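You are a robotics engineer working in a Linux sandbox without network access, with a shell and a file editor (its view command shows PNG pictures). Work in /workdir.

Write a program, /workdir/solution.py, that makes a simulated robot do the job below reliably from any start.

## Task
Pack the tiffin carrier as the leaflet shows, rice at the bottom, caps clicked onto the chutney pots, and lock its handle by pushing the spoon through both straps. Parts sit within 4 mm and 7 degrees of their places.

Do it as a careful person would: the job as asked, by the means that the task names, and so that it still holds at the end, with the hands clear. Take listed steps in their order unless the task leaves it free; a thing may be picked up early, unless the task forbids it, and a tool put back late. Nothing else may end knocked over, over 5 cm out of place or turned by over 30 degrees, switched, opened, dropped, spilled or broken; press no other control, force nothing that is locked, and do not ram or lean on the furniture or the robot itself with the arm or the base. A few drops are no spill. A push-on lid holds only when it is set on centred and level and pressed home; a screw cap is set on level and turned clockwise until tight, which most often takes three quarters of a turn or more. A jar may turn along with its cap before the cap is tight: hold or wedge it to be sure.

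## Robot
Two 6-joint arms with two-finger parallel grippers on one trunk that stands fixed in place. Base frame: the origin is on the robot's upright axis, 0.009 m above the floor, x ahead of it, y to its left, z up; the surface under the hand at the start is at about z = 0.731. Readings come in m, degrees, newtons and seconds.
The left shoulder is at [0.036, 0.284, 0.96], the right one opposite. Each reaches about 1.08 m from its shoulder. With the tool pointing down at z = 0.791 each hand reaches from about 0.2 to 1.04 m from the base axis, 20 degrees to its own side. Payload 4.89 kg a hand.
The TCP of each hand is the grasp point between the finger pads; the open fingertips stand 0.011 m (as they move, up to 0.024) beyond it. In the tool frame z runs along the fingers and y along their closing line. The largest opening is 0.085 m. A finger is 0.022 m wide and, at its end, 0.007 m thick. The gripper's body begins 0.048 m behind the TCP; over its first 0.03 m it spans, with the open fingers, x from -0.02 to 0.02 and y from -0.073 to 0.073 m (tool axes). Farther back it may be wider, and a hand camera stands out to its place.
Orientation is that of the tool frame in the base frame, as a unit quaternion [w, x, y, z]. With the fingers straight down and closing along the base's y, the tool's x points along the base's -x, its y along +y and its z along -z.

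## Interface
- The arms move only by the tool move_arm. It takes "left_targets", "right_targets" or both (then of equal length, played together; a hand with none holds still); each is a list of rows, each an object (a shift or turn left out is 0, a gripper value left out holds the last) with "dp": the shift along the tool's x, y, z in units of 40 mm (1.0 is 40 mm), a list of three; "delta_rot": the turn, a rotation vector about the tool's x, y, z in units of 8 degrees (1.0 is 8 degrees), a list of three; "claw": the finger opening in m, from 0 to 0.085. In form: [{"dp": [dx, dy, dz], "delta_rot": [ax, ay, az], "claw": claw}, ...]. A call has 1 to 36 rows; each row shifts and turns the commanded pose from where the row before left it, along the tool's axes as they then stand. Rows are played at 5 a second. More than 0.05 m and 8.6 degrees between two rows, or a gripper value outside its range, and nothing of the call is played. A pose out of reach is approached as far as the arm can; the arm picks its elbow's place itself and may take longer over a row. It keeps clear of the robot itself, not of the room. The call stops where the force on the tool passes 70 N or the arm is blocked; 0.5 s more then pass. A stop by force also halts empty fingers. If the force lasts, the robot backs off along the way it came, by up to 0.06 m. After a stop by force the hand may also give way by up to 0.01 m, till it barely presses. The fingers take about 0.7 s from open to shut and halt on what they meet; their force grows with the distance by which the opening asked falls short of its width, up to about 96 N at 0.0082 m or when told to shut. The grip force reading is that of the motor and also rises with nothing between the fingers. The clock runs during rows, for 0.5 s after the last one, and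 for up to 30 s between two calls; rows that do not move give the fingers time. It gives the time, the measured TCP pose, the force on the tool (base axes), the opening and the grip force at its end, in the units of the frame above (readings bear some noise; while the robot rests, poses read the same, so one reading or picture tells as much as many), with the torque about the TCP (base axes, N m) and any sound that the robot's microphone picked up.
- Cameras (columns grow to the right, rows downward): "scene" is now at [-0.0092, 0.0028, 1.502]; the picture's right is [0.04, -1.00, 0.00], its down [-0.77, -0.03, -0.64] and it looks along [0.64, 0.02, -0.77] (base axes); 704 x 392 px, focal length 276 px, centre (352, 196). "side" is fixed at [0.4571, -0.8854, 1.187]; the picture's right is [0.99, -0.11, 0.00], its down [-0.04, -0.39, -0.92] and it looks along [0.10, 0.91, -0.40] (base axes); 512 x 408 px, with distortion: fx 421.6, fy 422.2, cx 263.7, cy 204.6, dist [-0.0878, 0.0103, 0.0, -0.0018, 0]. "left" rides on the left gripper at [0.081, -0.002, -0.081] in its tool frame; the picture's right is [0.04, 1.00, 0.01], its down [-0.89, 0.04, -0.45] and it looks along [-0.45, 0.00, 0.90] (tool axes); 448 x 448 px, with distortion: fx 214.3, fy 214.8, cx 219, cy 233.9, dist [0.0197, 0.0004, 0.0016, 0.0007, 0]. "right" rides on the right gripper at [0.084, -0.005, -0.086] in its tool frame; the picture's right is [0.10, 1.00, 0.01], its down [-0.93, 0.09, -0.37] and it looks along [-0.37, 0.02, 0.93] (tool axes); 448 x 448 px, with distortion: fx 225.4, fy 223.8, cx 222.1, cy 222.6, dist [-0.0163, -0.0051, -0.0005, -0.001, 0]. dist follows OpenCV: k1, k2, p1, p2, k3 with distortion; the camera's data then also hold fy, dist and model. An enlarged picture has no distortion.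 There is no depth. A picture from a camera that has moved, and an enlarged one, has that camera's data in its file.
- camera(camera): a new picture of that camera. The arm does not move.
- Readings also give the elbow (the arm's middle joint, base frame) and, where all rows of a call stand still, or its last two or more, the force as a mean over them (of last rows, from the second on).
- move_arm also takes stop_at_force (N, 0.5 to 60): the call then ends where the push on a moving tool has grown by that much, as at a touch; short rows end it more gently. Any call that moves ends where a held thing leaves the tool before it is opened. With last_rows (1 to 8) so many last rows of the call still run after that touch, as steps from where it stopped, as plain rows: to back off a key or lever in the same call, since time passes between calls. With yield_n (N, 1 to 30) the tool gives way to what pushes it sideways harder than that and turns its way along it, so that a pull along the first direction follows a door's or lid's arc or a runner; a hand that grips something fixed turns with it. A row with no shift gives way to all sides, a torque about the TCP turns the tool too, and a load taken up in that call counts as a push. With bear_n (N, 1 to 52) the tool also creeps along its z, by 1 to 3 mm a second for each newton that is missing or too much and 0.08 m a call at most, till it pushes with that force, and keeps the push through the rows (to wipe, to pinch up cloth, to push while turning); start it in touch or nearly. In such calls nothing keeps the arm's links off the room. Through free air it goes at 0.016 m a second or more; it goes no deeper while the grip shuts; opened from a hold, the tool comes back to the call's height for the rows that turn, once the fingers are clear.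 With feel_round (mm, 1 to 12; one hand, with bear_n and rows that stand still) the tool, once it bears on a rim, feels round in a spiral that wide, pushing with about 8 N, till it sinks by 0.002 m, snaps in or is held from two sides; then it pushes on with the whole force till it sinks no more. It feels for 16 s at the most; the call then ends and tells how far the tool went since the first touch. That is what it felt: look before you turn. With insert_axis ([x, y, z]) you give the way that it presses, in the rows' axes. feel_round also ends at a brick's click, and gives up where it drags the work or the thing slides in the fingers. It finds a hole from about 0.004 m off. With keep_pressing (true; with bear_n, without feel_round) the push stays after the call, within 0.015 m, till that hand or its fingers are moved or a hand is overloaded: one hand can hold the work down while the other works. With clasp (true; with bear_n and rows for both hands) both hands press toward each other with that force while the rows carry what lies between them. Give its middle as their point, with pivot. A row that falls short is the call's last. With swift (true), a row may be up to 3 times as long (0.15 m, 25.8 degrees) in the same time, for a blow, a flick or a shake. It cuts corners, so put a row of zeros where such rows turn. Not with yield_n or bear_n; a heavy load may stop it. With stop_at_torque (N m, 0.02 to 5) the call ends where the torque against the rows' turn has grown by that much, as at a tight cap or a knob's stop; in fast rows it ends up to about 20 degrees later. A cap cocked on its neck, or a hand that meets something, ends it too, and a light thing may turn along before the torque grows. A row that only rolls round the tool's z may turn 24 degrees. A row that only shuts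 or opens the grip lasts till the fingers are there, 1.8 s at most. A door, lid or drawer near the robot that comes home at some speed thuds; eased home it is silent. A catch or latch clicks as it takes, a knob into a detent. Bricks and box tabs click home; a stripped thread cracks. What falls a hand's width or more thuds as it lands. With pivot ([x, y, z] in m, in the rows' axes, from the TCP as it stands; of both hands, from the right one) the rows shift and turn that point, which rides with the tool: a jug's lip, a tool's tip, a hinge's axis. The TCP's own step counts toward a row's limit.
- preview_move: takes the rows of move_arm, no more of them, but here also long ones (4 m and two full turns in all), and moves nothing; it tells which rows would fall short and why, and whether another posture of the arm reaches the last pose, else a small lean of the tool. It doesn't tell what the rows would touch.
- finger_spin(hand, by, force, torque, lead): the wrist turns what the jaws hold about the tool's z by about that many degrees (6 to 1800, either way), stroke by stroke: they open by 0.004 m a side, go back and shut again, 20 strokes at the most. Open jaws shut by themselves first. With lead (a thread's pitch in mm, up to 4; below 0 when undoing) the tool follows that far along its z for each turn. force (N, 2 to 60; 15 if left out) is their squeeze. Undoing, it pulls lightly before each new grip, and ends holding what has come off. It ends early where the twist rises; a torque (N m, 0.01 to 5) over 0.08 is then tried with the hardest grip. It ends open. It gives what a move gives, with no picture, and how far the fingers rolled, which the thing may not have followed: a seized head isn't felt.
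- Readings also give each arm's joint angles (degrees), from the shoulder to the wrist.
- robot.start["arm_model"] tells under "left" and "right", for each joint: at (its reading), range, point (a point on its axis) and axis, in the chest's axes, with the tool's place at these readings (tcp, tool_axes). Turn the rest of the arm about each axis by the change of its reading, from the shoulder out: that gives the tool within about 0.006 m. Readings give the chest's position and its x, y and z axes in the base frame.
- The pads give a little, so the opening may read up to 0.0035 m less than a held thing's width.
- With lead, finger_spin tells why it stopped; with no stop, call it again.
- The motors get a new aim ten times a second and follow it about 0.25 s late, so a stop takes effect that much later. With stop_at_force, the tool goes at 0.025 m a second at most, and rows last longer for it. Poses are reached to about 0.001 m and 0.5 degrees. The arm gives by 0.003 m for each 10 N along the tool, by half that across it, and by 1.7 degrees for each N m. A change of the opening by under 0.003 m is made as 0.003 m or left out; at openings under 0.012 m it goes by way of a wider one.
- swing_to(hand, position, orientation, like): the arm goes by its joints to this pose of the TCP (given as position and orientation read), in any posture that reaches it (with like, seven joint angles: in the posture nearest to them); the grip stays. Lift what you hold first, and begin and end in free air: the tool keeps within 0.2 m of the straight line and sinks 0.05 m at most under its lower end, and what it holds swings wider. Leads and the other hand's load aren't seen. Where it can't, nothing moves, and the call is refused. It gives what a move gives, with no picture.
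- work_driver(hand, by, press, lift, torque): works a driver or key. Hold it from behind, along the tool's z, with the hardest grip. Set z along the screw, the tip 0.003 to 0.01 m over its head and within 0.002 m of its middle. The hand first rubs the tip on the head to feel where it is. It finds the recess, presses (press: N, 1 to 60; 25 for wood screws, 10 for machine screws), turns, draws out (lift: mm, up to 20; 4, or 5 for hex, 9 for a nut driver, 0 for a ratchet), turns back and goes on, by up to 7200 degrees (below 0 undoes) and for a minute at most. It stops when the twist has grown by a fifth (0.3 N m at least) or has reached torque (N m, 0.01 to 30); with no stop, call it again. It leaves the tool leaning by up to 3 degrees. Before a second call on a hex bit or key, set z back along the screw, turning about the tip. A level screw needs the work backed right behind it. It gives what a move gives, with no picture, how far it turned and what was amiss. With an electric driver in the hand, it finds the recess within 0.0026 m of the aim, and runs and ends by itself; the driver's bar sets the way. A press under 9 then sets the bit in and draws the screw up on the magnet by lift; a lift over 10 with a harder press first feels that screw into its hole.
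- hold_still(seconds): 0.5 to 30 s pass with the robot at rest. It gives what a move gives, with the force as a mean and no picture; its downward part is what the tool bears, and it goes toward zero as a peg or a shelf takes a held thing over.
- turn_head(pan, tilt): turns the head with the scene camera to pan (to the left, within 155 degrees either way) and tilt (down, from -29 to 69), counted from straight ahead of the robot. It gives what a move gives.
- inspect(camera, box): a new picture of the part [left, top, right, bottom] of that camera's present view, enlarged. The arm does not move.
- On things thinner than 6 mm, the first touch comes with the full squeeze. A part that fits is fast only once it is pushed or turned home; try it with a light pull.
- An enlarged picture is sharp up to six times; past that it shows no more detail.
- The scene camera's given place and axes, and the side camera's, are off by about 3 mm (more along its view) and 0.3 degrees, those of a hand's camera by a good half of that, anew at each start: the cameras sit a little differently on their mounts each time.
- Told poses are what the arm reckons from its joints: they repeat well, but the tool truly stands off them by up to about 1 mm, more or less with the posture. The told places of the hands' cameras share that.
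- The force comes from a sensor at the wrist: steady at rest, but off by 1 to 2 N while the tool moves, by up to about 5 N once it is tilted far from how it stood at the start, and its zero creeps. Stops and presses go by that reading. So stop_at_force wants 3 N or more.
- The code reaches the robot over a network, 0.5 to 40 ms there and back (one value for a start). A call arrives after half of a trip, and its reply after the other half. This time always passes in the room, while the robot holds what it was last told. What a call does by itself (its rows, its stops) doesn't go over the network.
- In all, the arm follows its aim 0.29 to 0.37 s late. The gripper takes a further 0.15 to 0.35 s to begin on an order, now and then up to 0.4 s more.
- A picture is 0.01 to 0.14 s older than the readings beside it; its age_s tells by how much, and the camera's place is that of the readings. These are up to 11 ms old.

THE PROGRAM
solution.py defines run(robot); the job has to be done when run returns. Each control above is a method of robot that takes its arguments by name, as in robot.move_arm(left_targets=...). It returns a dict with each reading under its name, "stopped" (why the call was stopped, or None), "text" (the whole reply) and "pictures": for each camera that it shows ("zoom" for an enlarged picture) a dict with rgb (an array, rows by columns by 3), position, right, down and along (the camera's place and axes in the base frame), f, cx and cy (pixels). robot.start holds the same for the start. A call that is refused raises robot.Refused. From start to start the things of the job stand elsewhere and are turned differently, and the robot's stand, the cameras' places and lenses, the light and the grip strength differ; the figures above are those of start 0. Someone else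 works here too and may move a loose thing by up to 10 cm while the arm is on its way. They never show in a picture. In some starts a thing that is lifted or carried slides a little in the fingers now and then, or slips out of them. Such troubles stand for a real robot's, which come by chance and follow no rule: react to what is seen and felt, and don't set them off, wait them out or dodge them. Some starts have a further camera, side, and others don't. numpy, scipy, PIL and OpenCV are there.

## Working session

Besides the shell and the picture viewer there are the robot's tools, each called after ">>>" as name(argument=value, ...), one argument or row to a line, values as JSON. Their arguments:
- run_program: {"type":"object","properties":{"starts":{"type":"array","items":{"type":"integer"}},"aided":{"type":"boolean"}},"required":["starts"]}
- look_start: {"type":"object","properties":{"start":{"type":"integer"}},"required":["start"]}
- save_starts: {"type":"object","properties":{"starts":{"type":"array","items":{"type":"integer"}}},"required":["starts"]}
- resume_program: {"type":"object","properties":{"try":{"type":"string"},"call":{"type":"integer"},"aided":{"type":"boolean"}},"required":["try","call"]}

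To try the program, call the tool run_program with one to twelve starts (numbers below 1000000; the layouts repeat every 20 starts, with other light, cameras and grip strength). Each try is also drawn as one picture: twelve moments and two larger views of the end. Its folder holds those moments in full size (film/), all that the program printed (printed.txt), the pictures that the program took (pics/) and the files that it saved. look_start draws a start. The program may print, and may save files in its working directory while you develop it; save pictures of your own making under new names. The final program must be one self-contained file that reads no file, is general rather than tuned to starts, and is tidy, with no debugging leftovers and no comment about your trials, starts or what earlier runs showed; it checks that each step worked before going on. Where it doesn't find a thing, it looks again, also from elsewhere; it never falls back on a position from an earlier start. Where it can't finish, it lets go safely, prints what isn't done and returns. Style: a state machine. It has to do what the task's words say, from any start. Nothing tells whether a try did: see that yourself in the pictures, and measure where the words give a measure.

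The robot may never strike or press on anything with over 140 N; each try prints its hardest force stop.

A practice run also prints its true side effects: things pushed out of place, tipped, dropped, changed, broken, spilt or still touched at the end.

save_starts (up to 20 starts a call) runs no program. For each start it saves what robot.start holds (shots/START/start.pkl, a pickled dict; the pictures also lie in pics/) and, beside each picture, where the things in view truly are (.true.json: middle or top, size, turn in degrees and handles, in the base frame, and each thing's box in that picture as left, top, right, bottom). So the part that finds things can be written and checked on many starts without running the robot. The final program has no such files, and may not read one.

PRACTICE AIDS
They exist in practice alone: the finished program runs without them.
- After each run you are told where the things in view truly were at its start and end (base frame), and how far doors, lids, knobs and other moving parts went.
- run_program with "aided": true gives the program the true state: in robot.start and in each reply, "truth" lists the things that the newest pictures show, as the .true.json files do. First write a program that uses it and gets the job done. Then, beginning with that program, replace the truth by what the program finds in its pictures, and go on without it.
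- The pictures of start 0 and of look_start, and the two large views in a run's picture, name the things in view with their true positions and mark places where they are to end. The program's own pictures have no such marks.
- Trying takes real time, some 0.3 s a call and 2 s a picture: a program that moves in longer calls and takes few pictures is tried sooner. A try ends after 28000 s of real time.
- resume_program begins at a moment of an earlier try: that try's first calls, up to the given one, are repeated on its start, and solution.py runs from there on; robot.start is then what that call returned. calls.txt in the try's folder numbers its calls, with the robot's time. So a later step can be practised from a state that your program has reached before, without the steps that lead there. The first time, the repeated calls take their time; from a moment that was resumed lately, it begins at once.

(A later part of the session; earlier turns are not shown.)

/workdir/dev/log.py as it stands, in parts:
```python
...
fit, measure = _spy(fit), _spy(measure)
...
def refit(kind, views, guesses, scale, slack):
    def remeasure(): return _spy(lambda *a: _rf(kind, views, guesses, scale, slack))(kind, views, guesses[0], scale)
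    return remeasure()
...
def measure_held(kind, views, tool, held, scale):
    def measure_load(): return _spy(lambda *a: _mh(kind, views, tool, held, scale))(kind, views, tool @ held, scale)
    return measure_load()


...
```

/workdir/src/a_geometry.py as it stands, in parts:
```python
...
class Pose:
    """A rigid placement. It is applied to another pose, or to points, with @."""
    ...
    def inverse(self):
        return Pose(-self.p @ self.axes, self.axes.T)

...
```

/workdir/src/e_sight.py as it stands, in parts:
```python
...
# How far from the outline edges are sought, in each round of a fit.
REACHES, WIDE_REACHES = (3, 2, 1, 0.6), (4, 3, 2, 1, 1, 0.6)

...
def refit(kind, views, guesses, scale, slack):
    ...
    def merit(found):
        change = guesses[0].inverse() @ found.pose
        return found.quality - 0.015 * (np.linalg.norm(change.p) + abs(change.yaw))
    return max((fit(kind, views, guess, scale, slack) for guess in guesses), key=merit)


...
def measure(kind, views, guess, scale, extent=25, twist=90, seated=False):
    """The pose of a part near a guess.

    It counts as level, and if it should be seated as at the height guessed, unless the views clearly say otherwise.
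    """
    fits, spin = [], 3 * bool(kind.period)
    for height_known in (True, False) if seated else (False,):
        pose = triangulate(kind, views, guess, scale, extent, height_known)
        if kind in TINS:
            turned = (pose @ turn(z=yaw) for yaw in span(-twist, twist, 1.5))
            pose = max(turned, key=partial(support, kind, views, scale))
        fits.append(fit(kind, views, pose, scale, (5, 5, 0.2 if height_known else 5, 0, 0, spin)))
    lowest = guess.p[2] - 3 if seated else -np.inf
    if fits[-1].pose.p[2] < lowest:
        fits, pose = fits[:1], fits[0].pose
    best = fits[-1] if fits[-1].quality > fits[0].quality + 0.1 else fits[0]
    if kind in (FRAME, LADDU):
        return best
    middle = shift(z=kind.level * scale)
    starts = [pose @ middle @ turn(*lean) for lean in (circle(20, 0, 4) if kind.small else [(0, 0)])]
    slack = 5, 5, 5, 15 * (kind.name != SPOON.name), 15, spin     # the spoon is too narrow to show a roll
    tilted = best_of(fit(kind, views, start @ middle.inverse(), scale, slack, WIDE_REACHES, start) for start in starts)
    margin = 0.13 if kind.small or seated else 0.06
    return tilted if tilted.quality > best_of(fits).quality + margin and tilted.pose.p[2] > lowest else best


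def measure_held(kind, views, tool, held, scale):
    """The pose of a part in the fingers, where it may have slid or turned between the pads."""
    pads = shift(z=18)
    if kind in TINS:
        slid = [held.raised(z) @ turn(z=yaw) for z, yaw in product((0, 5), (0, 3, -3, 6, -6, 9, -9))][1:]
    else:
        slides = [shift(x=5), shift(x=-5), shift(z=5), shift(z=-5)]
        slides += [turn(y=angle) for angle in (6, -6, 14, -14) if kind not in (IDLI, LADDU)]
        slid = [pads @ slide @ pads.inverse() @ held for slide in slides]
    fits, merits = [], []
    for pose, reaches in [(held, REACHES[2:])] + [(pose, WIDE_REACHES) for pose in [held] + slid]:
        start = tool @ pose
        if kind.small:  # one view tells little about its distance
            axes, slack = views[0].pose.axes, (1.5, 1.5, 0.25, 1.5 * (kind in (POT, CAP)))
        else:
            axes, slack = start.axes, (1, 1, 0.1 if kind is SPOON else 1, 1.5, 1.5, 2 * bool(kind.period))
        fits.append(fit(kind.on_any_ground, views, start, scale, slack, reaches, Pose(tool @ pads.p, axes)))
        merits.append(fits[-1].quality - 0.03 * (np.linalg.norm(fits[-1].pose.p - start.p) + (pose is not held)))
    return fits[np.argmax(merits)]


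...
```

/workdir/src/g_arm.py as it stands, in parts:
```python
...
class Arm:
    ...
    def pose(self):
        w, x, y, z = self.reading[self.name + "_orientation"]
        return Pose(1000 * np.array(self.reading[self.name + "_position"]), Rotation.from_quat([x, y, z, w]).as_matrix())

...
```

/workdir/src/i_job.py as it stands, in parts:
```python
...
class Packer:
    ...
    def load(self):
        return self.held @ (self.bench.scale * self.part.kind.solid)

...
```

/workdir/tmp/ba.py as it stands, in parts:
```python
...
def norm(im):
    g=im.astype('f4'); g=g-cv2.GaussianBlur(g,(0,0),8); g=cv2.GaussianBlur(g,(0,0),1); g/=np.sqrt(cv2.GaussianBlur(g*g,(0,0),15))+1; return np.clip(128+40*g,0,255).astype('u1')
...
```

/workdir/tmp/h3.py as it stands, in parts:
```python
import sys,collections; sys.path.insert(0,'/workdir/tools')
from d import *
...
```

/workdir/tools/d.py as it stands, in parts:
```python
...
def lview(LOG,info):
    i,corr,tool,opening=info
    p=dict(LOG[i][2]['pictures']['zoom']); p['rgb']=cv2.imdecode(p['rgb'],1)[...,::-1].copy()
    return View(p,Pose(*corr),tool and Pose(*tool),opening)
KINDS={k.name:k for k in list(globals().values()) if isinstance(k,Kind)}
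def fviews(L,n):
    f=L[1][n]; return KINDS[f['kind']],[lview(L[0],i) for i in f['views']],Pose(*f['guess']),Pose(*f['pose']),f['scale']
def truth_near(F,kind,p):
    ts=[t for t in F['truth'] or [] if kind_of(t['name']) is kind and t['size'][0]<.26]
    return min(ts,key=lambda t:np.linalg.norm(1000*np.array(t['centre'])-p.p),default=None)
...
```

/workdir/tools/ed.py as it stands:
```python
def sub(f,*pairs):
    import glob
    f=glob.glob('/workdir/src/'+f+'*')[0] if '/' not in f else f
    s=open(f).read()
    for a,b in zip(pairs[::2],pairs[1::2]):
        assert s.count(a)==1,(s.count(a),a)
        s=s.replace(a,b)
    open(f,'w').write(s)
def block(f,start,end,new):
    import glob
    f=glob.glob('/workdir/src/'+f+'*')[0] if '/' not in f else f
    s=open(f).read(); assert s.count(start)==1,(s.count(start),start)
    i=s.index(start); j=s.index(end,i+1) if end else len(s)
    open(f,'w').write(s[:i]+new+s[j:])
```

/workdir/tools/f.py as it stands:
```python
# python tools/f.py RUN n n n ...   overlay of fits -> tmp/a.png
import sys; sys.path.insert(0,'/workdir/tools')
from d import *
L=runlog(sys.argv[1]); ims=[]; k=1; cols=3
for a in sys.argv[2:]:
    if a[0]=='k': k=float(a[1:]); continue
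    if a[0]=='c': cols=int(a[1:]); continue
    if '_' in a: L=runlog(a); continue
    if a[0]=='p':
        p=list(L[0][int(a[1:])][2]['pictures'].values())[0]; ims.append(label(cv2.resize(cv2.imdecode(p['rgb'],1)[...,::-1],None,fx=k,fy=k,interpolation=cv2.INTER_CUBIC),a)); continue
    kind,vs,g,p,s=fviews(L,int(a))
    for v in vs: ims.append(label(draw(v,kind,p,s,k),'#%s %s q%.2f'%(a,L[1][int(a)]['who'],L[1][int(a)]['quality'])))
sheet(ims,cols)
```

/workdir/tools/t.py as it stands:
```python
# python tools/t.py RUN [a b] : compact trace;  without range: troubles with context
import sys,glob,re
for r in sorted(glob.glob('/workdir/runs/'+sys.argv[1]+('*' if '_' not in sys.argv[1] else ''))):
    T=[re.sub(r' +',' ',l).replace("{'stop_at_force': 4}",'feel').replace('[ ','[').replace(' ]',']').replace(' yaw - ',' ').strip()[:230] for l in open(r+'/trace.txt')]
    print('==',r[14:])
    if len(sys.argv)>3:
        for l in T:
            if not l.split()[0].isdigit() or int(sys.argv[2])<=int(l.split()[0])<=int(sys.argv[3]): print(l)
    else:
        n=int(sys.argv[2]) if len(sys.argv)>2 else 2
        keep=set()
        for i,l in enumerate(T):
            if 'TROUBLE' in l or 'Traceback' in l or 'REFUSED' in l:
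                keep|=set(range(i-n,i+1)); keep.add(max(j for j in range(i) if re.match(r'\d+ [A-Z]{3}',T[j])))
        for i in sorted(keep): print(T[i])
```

View /workdir/tmp/a.png

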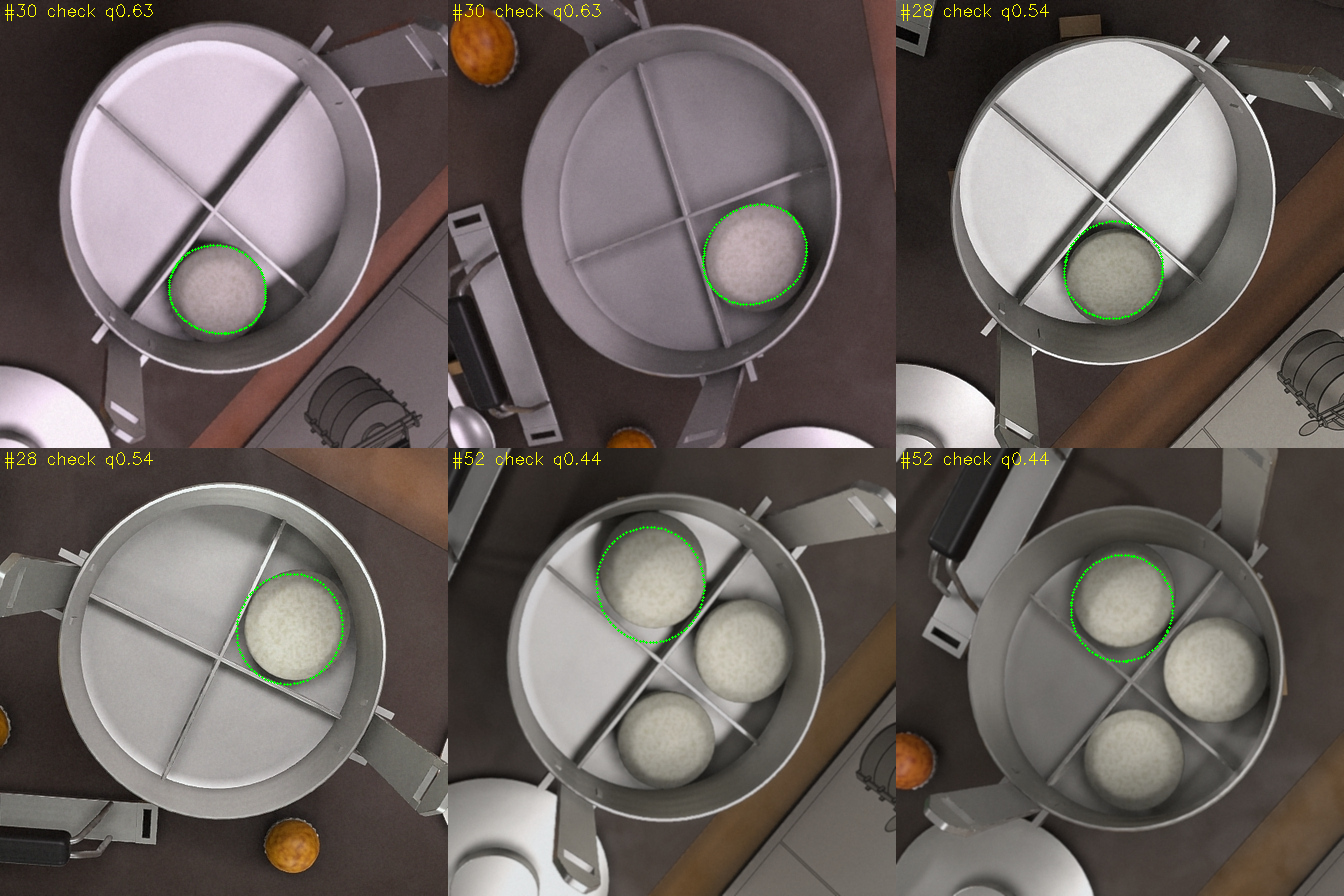

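```bash
cd /workdir && cat > tmp/h4.py <<'E'
import sys,collections; sys.path.insert(0,'/workdir/tools')
from d import *
np.set_printoptions(precision=1)
R=collections.defaultdict(list)
for r in sorted(glob.glob('/workdir/runs/'+sys.argv[1]+'*')):
    L=pickle.load(open(r+'/log.pkl','rb'))
    for n,F in enumerate(L[1]):
        if F['who']=='check':
            k,vs,g,p,s=fviews(L,n); t=truth_near(F,k,p)
            if not t: continue
            e=lambda p:np.linalg.norm(p@(0,0,500*t['size'][2])-1000*np.array(t['centre']))
            f=measure(k.on_any_ground,vs,g,s,12,twist=6,seated=True)
            if e(g)<10: R[k.name].append((e(p),e(f.pose),f.quality))
            if max(e(p),e(f.pose))>3 or t['tilt']>3 or f.pose.tilt>3: print(r[14:],n,k.name,'seat-truth %.1f tilt* %d | old q%.2f e%.1f t%.0f | new q%.2f e%.1f t%.0f'%(e(g),t['tilt'],F['quality'],e(p),p.tilt,f.quality,e(f.pose),f.pose.tilt))
for k in R: print(k,len(R[k]),np.mean(R[k],0)[:2],'minq %.2f'%np.min(R[k],0)[2])
E
python - <<'E'
import sys; sys.path.insert(0,'/workdir/tools')
from ed import *
sub('e_','''        fits.append(fit(kind, views, pose, scale, (5, 5, 0.2 if height_known else 5, 0, 0, spin)))
''','''        guesses, rise = ([guess, pose], 0.2) if height_known else ([pose], 5)
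        fits.append(refit(kind, views, guesses, scale, (5, 5, rise, 0, 0, spin)))
''','''        return found.quality - 0.015 * (np.linalg.norm(change.p) + abs(change.yaw))
    return max((fit(kind, views, guess, scale, slack) for guess in guesses), key=merit)
''','''        return found.quality - 0.02 * (np.linalg.norm(change.p) + abs(change.yaw))
    close = fit(kind, views, guesses[0], scale, slack, CLOSE_REACHES)
    return max([close] + [fit(kind, views, guess, scale, slack) for guess in guesses], key=merit)
''','REACHES, WIDE_REACHES = (3, 2, 1, 0.6), (4, 3, 2, 1, 1, 0.6)','CLOSE_REACHES, REACHES, WIDE_REACHES = (1.2, 1, 0.6), (3, 2, 1, 0.6), (4, 3, 2, 1, 1, 0.6)',
'REACHES[2:]','CLOSE_REACHES',
'margin = 0.13 if kind.small or seated else 0.06','margin = 0.06 + 0.07 * kind.small + 0.07 * seated')
E
python tmp/h4.py '02[147]'
```

```text
021_start2 28 idli seat-truth 2.4 tilt* 0 | old q0.51 e6.9 t0 | new q0.68 e1.2 t0
024_start3 139 spoon seat-truth 3.6 tilt* 0 | old q0.73 e3.0 t0 | new q0.72 e3.0 t0
024_start5 130 lid seat-truth 4.9 tilt* 4 | old q0.79 e1.0 t3 | new q0.79 e1.0 t3
024_start5 166 spoon seat-truth 207.8 tilt* 1 | old q0.23 e201.9 t0 | new q0.18 e205.9 t0
027_start0 40 idli seat-truth 3.2 tilt* 0 | old q0.47 e3.8 t0 | new q0.71 e2.0 t0
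027_start1 52 idli seat-truth 1.8 tilt* 0 | old q0.44 e6.5 t0 | new q0.68 e1.5 t0
027_start7 106 cap seat-truth 1.9 tilt* 0 | old q0.82 e3.2 t0 | new q0.83 e3.4 t0
027_start7 115 cap seat-truth 1.0 tilt* 0 | old q0.85 e3.4 t0 | new q0.85 e3.4 t0
027_start9 28 idli seat-truth 1.4 tilt* 1 | old q0.54 e4.4 t0 | new q0.78 e2.3 t0
027_start9 171 handle seat-truth 992.4 tilt* 92 | old q0.29 e993.2 t0 | new q0.35 e992.4 t0
rice tin 17 [1.1 1.1] minq 0.66
quartered tin 17 [1.3 1.3] minq 0.57
idli 63 [1.5 1.2] minq 0.68
green tin 13 [1.2 1.2] minq 0.71
pot 26 [1. 1.] minq 0.74
cap 26 [1.5 1.6] minq 0.81
laddu 21 [1. 1.] minq 0.52
lid 11 [1.2 1.2] minq 0.73
handle 9 [0.9 1. ] minq 0.64
spoon 6 [2.1 2.1] minq 0.66
```

```bash
cd /workdir && python tools/t.py 027_start8 3 | grep -A7 -m1 "AIM laddu" | cut -c1-170; grep -h -A0 "cost" runs/027_start[018]/trace.txt | awk '{printf "%s ", $3}'; echo; python tools/t.py 027_start8 515 530 | cut -c1-150; cat tools/s.py | head -5; python tools/s.py 027 | grep -v "start9.*handle\|start5.*cap"
```

```text
517 AIM laddu 2
521 #128 remeasure green tin q 0.78 [607.7 114.4 847.7] d [0.3 0.5 1.8] yaw 94.0 tilt 0.0 | err [0.7 0.4 0.2] yaw -0.0 tilt* 0
521 #129 remeasure straps q 0.73 [606.9 114.6 755.7] d [0.4 2.3 0.] yaw 93.2 tilt 0.0
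522 #130 measure_load laddu q 0.66 [566.3 46.1 984.8] d [0.1 -0.2 0.1] yaw -41.3 tilt 10.1 | err [1.5 -2.6 -2.5] tilt* 10
522 !! TROUBLE the hand can't get it to its place
522 RECOVER laddu 2
523 #131 measure_load laddu q 0.66 [566.3 46.1 984.8] d [-0. -0. -0.] yaw -41.3 tilt 10.1 | err [1.4 -2.7 -2.5] tilt* 10
523 AIM laddu 2
0.11  0.07  0.17  0.06  0.91  0.84  1.24  1.16  1.59  1.20  1.63  1.68  0.20  0.10  0.30  0.25  0.29  0.23  0.61  0.61  0.87  0.60  1.53  1.24  1.44  1.49  0.24  0.12  0.33  0.12  0.36  0.15  0.12  0.06  0.15  0.05  0.93  0.85  0.97  0.91  1.19  1.03  1.51  1.29  0.18  0.08  0.30  0.31  0.24  0.30  0.22  0.59  0.56  0.74  0.62  1.19  1.04  1.53  1.26  0.25  0.12  0.30  0.12  0.31  0.14  0.17  0.06  0.12  0.06  0.90  0.82  1.30  1.14  1.29  1.18  2.10  1.32  0.15  0.09  0.28  0.22  0.29  0.30  0.23  0.63  0.61  0.60  0.58  1.51  1.34  1.88  0.12  1.53  1.26  0.25  0.12  0.27  0.12  0.33  0.17 
== 027_start8
515 l {'stop_at_force': 5} [550.8 208.5 830.5] F [0.1, 0.3, -0.1] w 31.9 g 1.4
516 #127 measure_load laddu q 0.81 [557.1 202.8 797.9] d [2.9 -2.3 -2.9] yaw 0.3 tilt 0.0 | err [3.1 -2.2 -2.1] tilt* 0
517 AIM laddu 2
521 #128 remeasure green tin q 0.78 [607.7 114.4 847.7] d [0.3 0.5 1.8] yaw 94.0 tilt 0.0 | err [0.7 0.4 0.2] yaw -0.0 tilt* 0
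521 #129 remeasure straps q 0.73 [606.9 114.6 755.7] d [0.4 2.3 0.] yaw 93.2 tilt 0.0
522 #130 measure_load laddu q 0.66 [566.3 46.1 984.8] d [0.1 -0.2 0.1] yaw -41.3 tilt 10.1 | err [1.5 -2.6 -2.5] tilt* 10
522 !! TROUBLE the hand can't get it to its place
522 RECOVER laddu 2
523 #131 measure_load laddu q 0.66 [566.3 46.1 984.8] d [-0. -0. -0.] yaw -41.3 tilt 10.1 | err [1.4 -2.7 -2.5] tilt* 10
523 AIM laddu 2
523 !! TROUBLE the hand can't get it to its place
523 RECOVER laddu 2
524 #132 measure_load laddu q 0.65 [566.3 46.1 984.8] d [-0. -0. 0.] yaw -41.3 tilt 10.1 | err [1.4 -2.7 -2.5] tilt* 10
524 AIM laddu 2
524 !! TROUBLE the hand can't get it to its place
524 RECOVER laddu 2
525 #133 measure_load laddu q 0.65 [566.3 46.2 984.7] d [0. 0.1 -0.] yaw -41.3 tilt 10.1 | err [1.5 -2.6 -2.5] tilt* 10
525 AIM laddu 2
526 #134 measure_load laddu q 0.65 [566.3 46.2 984.7] d [0. 0. -0.] yaw -41.3 tilt 10.1 | err [1.5 -2.6 -2.5] tilt* 10
526 cost 0.12 [466.9 -59.6 790.6] yaw -116 pitch -20.3 roll -0.0 way [0. 0. 45.] cpu 0.1
526 PLACE laddu 2
530 #135 measure_load laddu q 0.77 [463.8 -68.1 804.3] d [-0.2 -0.2 0.3] yaw -71.4 tilt 0.3 | err [-1.2 -3.1 -1.7] tilt* 0
# python tools/s.py RUNGLOB : slides in hand, and end errors of checks by truth
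import sys; sys.path.insert(0,'/workdir/tools')
from d import *
for r in sorted(glob.glob('/workdir/runs/'+sys.argv[1]+'*')):
    L=pickle.load(open(r+'/log.pkl','rb'))
027_start0 #14 103 quartered tin q0.69 [ 0.8 -1.7  0.9] [-0.6 -0.3  0.9]
027_start0 #17 109 quartered tin q0.85 [ 2.7 -0.3  0. ] [0.2 0.4 2.8]
027_start0 #158 620 spoon q0.96 [-1.1 -0.1  3.4] [-0.2  0.8  0.3]
027_start1 #45 206 idli q0.96 [-1.5 -0.4  1.4] [-0.  0.  0.]
027_start1 #131 511 laddu q0.83 [-2.6 -0.1  4. ] [ 0.  0. -0.]
027_start1 #157 611 spoon q0.96 [-1.2  0.   3.5] [-0.2  0.3  0.3]
027_start2 #6 68 rice tin q0.20 [-6.1  0.6 -0. ] [-0.2  0.2 -5.4]
027_start2 #20 120 quartered tin q0.31 [0.1 0.2 5.3] [-1.1  1.  -1.6]
027_start2 #76 302 green tin q0.70 [0.3 0.2 4.8] [ 1.9 -0.1 -0.2]
027_start2 #135 512 laddu q0.88 [-2.  -0.1  3.9] [ 0. -0. -0.]
027_start2 #145 547 laddu q0.88 [-1.6 -0.3  1.8] [ 0. -0. -0.]
027_start5 #7 67 rice tin q0.75 [-0.1 -0.6  5. ] [-0.5  0.  -0.2]
027_start5 #14 102 quartered tin q0.82 [ 0.7 -1.7  0.9] [-0.2 -0.4 -0.5]
027_start6 #52 220 idli q0.93 [ 2.  -0.2 -1.5] [-0.  0. -0.]
027_start6 #62 253 idli q0.90 [-1.9 -0.4  1.5] [-0. -0. -0.]
027_start6 #122 469 laddu q0.92 [-1.7 -0.2  1.8] [-0.  0.  0.]
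027_start6 #159 603 spoon q0.97 [-1.  -0.   3.7] [-0.3  0.6  0.3]
027_start7 #17 109 quartered tin q0.70 [1.4 0.1 4.8] [-0.   0.7  1.3]
027_start7 #129 505 laddu q0.79 [-1.5 -0.6  1.8] [0. 0. 0.]
027_start8 #56 242 idli q0.92 [ 1.7  0.1 -1.3] [-0.  0. -0.]
027_start8 #117 481 laddu q0.86 [-2.7 -0.1  3.6] [ 0. -0.  0.]
027_start8 #127 516 laddu q0.81 [-2.4  0.4  4. ] [-0. -0.  0.]
027_start9 #13 103 quartered tin q0.72 [ 0.2 -0.5  4.9] [-2.   0.2  0.5]
027_start9 #16 109 quartered tin q0.70 [4.1 0.2 4.9] [-0.2  0.4  3.6]
027_start9 #76 320 pot q0.17 [-0.1  0.1 -0. ] [ -0.  -13.9  -0. ]
```

```bash
cd /workdir && cat > tools/s.py <<'E'
# python tools/s.py RUNGLOB [new] : in-hand changes > 2 mm or errors > 2.5 mm (tool axes), against truth. "new" recomputes with src
import sys,collections; sys.path.insert(0,'/workdir/tools')
from d import *
np.set_printoptions(precision=1)
new=len(sys.argv)>2; only=sys.argv[3:]; E=collections.defaultdict(list)
for r in sorted(glob.glob('/workdir/runs/'+sys.argv[1]+'*')):
    L=pickle.load(open(r+'/log.pkl','rb')); held=None
    for n,F in enumerate(L[1]):
        k=KINDS[F['kind']]
        if F['who']=='take':
            held=None; shown=0; t=truth_near(F,k,Pose(*F['pose'])); bias=t and Pose(*F['pose'])@(0,0,500*t['size'][2])-1000*np.array(t['centre'])
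        if F['who']!='measure_load' or only and k.name.split()[-1] not in only: continue
        tool=Pose(*F['views'][0][2]); g,p,q=Pose(*F['guess']),Pose(*F['pose']),F['quality']
        if new:
            held=held or tool.inverse()@g; g=tool@held
            f=measure_held(k,[lview(L[0],F['views'][0])],tool,held,F['scale']); p,q=f.pose,f.quality
            if q>.55: held=tool.inverse()@p
        t=truth_near(F,k,p)
        if not t or q<.45 or bias is None: continue
        e=(p@(0,0,500*t['size'][2])-1000*np.array(t['centre'])-bias)@tool.axes; d=(p.p-g.p)@tool.axes; E[k.name].append(np.r_[e,q])
        if (np.linalg.norm(d)>2 or np.linalg.norm(e)>2.8) and shown<1+(np.linalg.norm(d)>2):
            print(r[14:],'#%d'%n,k.name,'q%.2f'%q,'d',d,'err',e); shown+=1
for k in E: print(k,len(E[k]),'mean',np.mean(E[k],0)[:3],'sd',np.std(E[k],0)[:3],'q %.2f'%np.mean(E[k],0)[3])
E
python tools/s.py 027 | grep -v "start9.*handle"; python tools/f.py 027_start8 126 127 130 027_start0 157 158 c3 k0.9
```

```text
027_start0 #79 pot q0.97 d [ 2.  -0.5  0.8] err [ 1.8 -0.2 -2.1]
027_start0 #158 spoon q0.96 d [-0.3  0.4  2.9] err [-0.9 -0.3  2.7]
027_start1 #45 idli q0.96 d [-1.5 -0.4  1.4] err [-1.4  0.8  1.3]
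027_start1 #131 laddu q0.83 d [-2.6 -0.1  4. ] err [-3.1  0.2  3.3]
027_start1 #157 spoon q0.96 d [-0.8  0.5  3.2] err [-1.2  0.3  3.2]
027_start2 #76 green tin q0.70 d [ 0.1 -0.9  2.7] err [-0.8 -1.6  2.7]
027_start2 #135 laddu q0.88 d [-2.  -0.1  3.9] err [-2.8 -0.2  3.8]
027_start2 #145 laddu q0.88 d [-1.6 -0.3  1.8] err [-1.2 -0.1  1.2]
027_start5 #7 rice tin q0.75 d [ 0.1 -0.2  4.4] err [0.6 1.7 2.4]
027_start5 #14 quartered tin q0.82 d [ 1.  -1.6  0.7] err [-0.4  0.3  0.8]
027_start6 #8 rice tin q0.80 d [-0.6 -1.8  1. ] err [0.1 0.2 0.1]
027_start6 #52 idli q0.93 d [ 2.  -0.2 -1.5] err [ 2.1  0.1 -0.7]
027_start6 #62 idli q0.90 d [-1.9 -0.4  1.5] err [-2.1 -0.5  2.2]
027_start6 #122 laddu q0.92 d [-1.7 -0.2  1.8] err [-1.3 -0.   2.4]
027_start6 #159 spoon q0.97 d [-0.4  0.6  3.2] err [-0.2  0.1  3. ]
027_start7 #5 rice tin q0.73 d [-0.1 -1.9  1.9] err [-1.  -0.3  0.1]
027_start7 #17 quartered tin q0.70 d [0.3 0.  4.8] err [-0.5  0.7  1.6]
027_start7 #129 laddu q0.79 d [-1.5 -0.6  1.8] err [-2.   0.1  2.2]
027_start7 #171 spoon q0.84 d [-1.6 -0.1  1.9] err [-0.2  0.   1. ]
027_start8 #6 rice tin q0.84 d [-0.9 -1.6  0.8] err [-0.1  0.2  0.8]
027_start8 #56 idli q0.92 d [ 1.7  0.1 -1.3] err [ 1.6 -0.7 -2.3]
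027_start8 #117 laddu q0.86 d [-2.7 -0.1  3.6] err [-2.4 -0.3  4.1]
027_start8 #127 laddu q0.81 d [-2.4  0.4  4. ] err [-2.8  0.1  4.3]
027_start9 #5 rice tin q0.84 d [ 0.2 -2.1  1.4] err [-0.4  0.6  0.1]
027_start9 #13 quartered tin q0.72 d [-0.3  0.8  2.5] err [-0.4  1.5  2.1]
027_start9 #16 quartered tin q0.70 d [0.2 0.2 4.6] err [-0.4  2.9  2.7]
rice tin 24 mean [0.  0.2 0.4] sd [0.5 0.6 0.8] q 0.80
quartered tin 25 mean [-0.1  0.2  0.7] sd [0.4 1.2 0.8] q 0.76
idli 96 mean [ 0.4 -0.   0. ] sd [0.8 0.6 0.7] q 0.93
green tin 24 mean [ 0.1 -0.2  0.3] sd [0.7 0.8 0.9] q 0.79
pot 55 mean [ 0.4 -0.1 -0.2] sd [0.8 0.6 0.9] q 0.91
cap 128 mean [-0.4  0.   0.5] sd [0.5 0.4 0.5] q 0.97
laddu 49 mean [-1.  -0.   1.7] sd [1.3 0.7 1.7] q 0.85
lid 21 mean [ 0.1 -0.1  0.2] sd [0.4 0.4 0.4] q 0.87
handle 34 mean [-0.1 -0.1 -1.8] sd [1.6 0.5 2.8] q 0.81
spoon 18 mean [-0.4  0.4  1.9] sd [0.8 0.3 1.5] q 0.88
```

View /workdir/tmp/a.png

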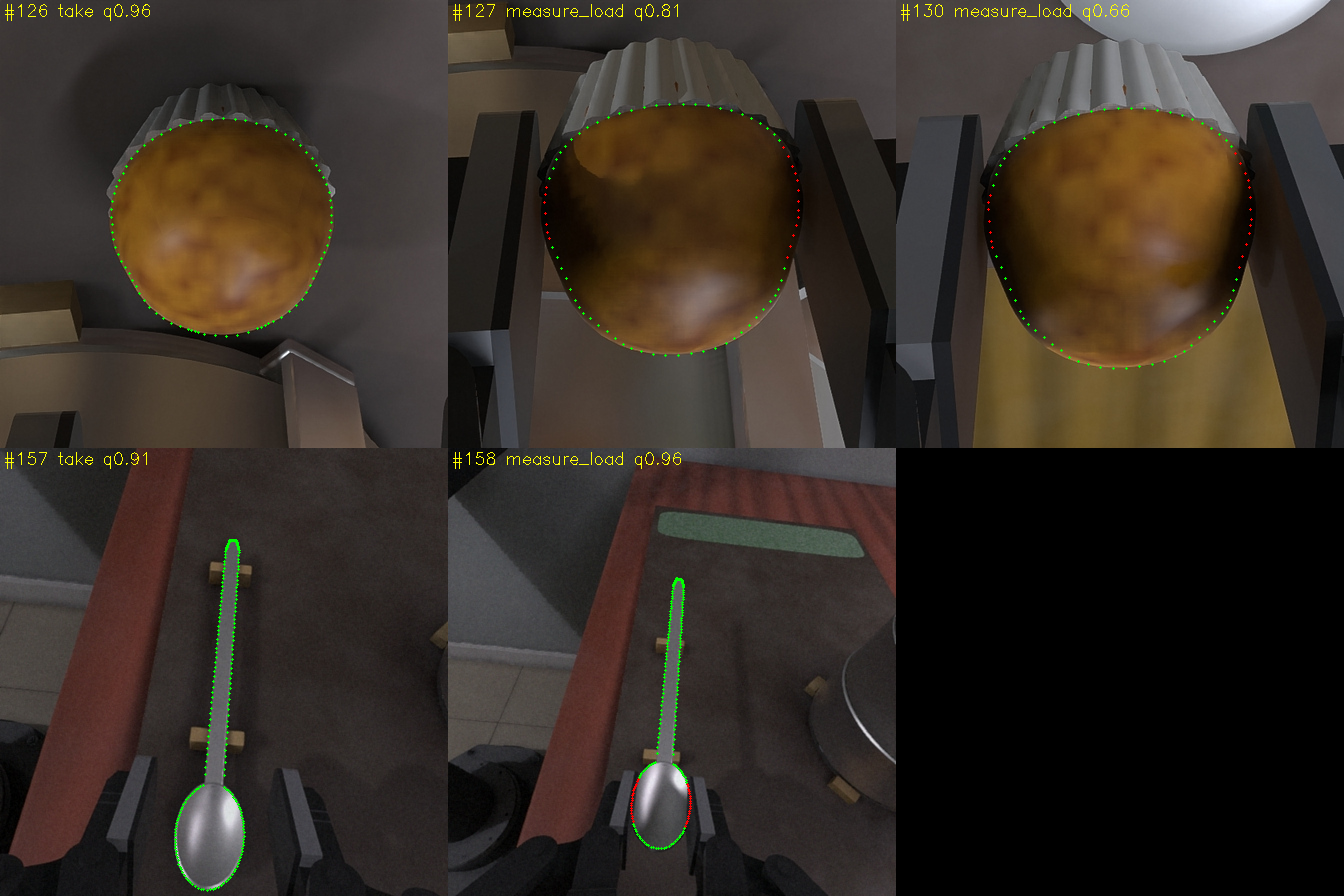

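```bash
cd /workdir && wc -l src/*.py && cat src/a_geometry.py src/b_gripper.py src/c_view.py
```

```text
   98 src/a_geometry.py
   45 src/b_gripper.py
   60 src/c_view.py
  227 src/d_parts.py
  240 src/e_sight.py
  102 src/f_bench.py
  157 src/g_arm.py
  213 src/h_plan.py
  472 src/i_job.py
 1614 total
"""Packs the tiffin carrier as its leaflet shows and locks the handle with the spoon.

Lengths are in millimetres and angles in degrees, in the robot's base frame. A part's own frame has its origin in
the middle of its foot, z up, and x along its straps, lugs or length. Sizes are nominal: the cameras measure the
one factor by which the set at hand differs from them.
"""
from dataclasses import dataclass, field, replace
from enum import Enum, auto
from functools import lru_cache, partial
from itertools import product
from operator import attrgetter

import cv2
import numpy as np
from scipy.spatial.transform import Rotation


class Trouble(Exception):
    """A step did not go as it should."""


# ---------------------------------------------------------------------------------------------------- geometry

UP = np.array([0.0, 0.0, 1.0])


class Pose:
    """A rigid placement. It is applied to another pose, or to points, with @."""

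    def __init__(self, p=(0, 0, 0), axes=np.eye(3)):
        self.p = np.array(p, float)
        self.axes = np.array(axes, float)

    def __matmul__(self, other):
        if isinstance(other, Pose):
            return Pose(self.p + self.axes @ other.p, self.axes @ other.axes)
        return np.asarray(other) @ self.axes.T + self.p

    def inverse(self):
        return Pose(-self.p @ self.axes, self.axes.T)

    def moved(self, step):
        return Pose(self.p + step, self.axes)

    def raised(self, height):
        return self.moved(UP * height)

    def levelled(self):
        return Pose(self.p, turn(z=self.yaw).axes)

    @property
    def yaw(self):
        """The turn about the upright that remains once the tilt is taken out."""
        a = self.axes
        return np.degrees(np.arctan2(a[1, 0] - a[0, 1], a[0, 0] + a[1, 1]))

    @property
    def tilt(self):
        return np.degrees(np.arccos(np.clip(self.axes[2, 2], -1, 1)))

    @property
    def rotation(self):
        return Rotation.from_matrix(self.axes).as_rotvec(degrees=True)


def shift(x=0.0, y=0.0, z=0.0):
    return Pose((x, y, z))


def turn(x=0.0, y=0.0, z=0.0):
    return Pose(axes=cv2.Rodrigues(np.radians([x, y, z]))[0])


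def down(yaw=0.0, pitch=0.0):
    """The tool pointing down, turned about the upright and then leant about its closing line."""
    return turn(z=yaw) @ turn(y=180 + pitch)


def unit(vectors):
    return vectors / (np.linalg.norm(vectors, axis=-1, keepdims=True) + 1e-12)


def wrap(angle, period=360):
    return (angle + period / 2) % period - period / 2


def apart(a, b):
    """The distance of two points as seen from above."""
    return np.linalg.norm((np.asarray(a) - b)[..., :2], axis=-1)


def circle(radius, z, count):
    angles = np.linspace(0, 2 * np.pi, count, endpoint=False)
    return np.c_[radius * np.cos(angles), radius * np.sin(angles), np.full(count, z)]


def lattice(xs, ys, zs):
    return np.stack(np.meshgrid(xs, ys, zs, indexing="ij"), -1).reshape(-1, 3).astype(float)


# ----------------------------------------------------------------------------------------------------- gripper

WIDE_OPEN = 85.0


def finger_reach(opening):
    """How far the fingertips stand beyond the TCP: they swing on links."""
    return np.sqrt(57.5 ** 2 - (opening / 2 - 5.7) ** 2) - 33


@lru_cache(8)
def gripper_boxes(opening):
    """The hand as boxes in the tool frame, indexed by box, axis and (low, high)."""
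    y, z = opening / 2, finger_reach(opening)
    finger = [(-11, 11, y, y + 7.5, z - 38, z),
              (-7.5, 7.5, y + 7.5, y + 12, z - 38, z - 6),
              (-7.5, 7.5, y + 7.5, y + 14, z - 38, z - 9),
              (-13, 13, y + 1, y + 16, z - 60, z - 38),
              (-7.5, 7.5, y + 14, y + 33, z - 60, z - 42),
              (-18, 18, 5, y + 12, -88, z - 60),
              (-6, 6, y + 12, y / 2 + 54, -58, z - 60),
              (-6, 6, 20, 71, -86, -55)]
    mirrored = [(x0, x1, -y1, -y0, z0, z1) for x0, x1, y0, y1, z0, z1 in finger]
    body = [(-13, 13, -43, 43, -110, -50), (-55, -30, -17, 17, -123, -81),
            (-38, 38, -22, 22, -240, -99), (-22, 22, -38, 38, -240, -99), (-31, 31, -31, 31, -240, -99)]
    camera = [(62, 104, -19, 19, -120, -79), (35, 75, -8, 8, -128, -101)]
    return np.array(finger + mirrored + body + camera, np.float32).reshape(-1, 3, 2)


def lowest_point(tool, opening):
    return tool.p[2] + (gripper_boxes(opening) * tool.axes[2][:, None]).min(axis=2).sum(axis=1).min()


def clearances(obstacles, tool, opening):
    """The hand's distance from each set of points, as far as 20, leaving out what lies well below it."""
    boxes, floor = gripper_boxes(opening), lowest_point(tool, opening) - 1.5
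    distances = np.full(len(obstacles), 20.0)
    for index, points in enumerate(obstacles):
        local = tool.inverse() @ points[points[:, 2] > floor]
        local = local[np.all(np.abs(local - (25, 0, -105)) < (100, 95, 155), axis=1), None].astype(np.float32)
        gaps = np.maximum(np.maximum(boxes[:, :, 0] - local, local - boxes[:, :, 1]), 0)
        distances[index] = np.sqrt(np.einsum("ijk,ijk->ij", gaps, gaps).min(initial=400))
    return distances


# ---------------------------------------------------------------------------------------------------- pictures

def camera_pose(picture):
    axes = np.array([picture["right"], picture["down"], picture["along"]]).T
    return Pose(1000 * np.array(picture["position"]), Rotation.from_matrix(axes).as_matrix())


class View:
    """An undistorted picture, where it was taken from, and the hand that may hide some of it."""

    def __init__(self, picture, correction, tool=None, opening=None):
        self.rgb = picture["rgb"]
        self.tones = cv2.GaussianBlur(16 * np.sqrt(self.rgb.astype(np.float32) + 8), (0, 0), 0.8)
        self.pose = camera_pose(picture) @ correction
        self.focal = picture["f"]
        self.middle = np.array([picture["cx"], picture["cy"]]) - 0.5
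        self.hidden = np.zeros(self.rgb.shape[:2], np.uint8)
        for box in gripper_boxes(opening)[:17] if tool else ():
            corners = self.pixels(tool @ lattice(*(box + (-1, 1))))
            cv2.fillConvexPoly(self.hidden, cv2.convexHull(np.clip(corners, -3e4, 3e4).astype(np.int32)), 1)

    def pixels(self, points):
        local = self.pose.inverse() @ points
        return self.focal * local[..., :2] / np.maximum(local[..., 2:], 1) + self.middle

    def sample(self, image, points):
        """The image's values at a two-dimensional array of points."""
        where = self.pixels(points).astype(np.float32)
        return cv2.remap(image, where, None, cv2.INTER_LINEAR, borderMode=cv2.BORDER_REPLICATE)

    def pixel_size(self, point):
        return max((self.pose.inverse() @ point)[2], 30) / self.focal

    def shows(self, points):
        """Which points lie in the picture and not behind the fingers."""
        where = self.pixels(points)
        inside = np.all((where > 3) & (where < np.array(self.rgb.shape[1::-1]) - 4), axis=-1)
        where = (where * inside[..., None]).astype(int)
        return inside & (self.hidden[where[..., 1], where[..., 0]] == 0)


class Camera:
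    """Takes enlarged pictures of a place. It rides on a hand or stands still."""

    def __init__(self, robot, name, carrier=Pose()):
        self.robot, self.name = robot, name
        self.lens = robot.camera(camera=name)["pictures"][name]
        self.mount = carrier.inverse() @ camera_pose(self.lens)
        self.correction = Pose()

    def view(self, point, radius, tool=None, opening=None):
        x, y, depth = ((tool or Pose()) @ self.mount @ self.correction).inverse() @ point
        size = np.array(self.lens["rgb"].shape[1::-1])
        half = size * np.clip(self.lens["f"] * radius / depth / size.min(), 1 / 12, 1 / 2)
        middle = self.lens["f"] * np.array([x, y]) / depth + (self.lens["cx"], self.lens["cy"])
        middle = np.clip(middle, half, size - half)
        box = [int(round(edge)) for edge in np.r_[middle - half, middle + half]]
        return View(self.robot.inspect(camera=self.name, box=box)["pictures"]["zoom"], self.correction, tool, opening)
```

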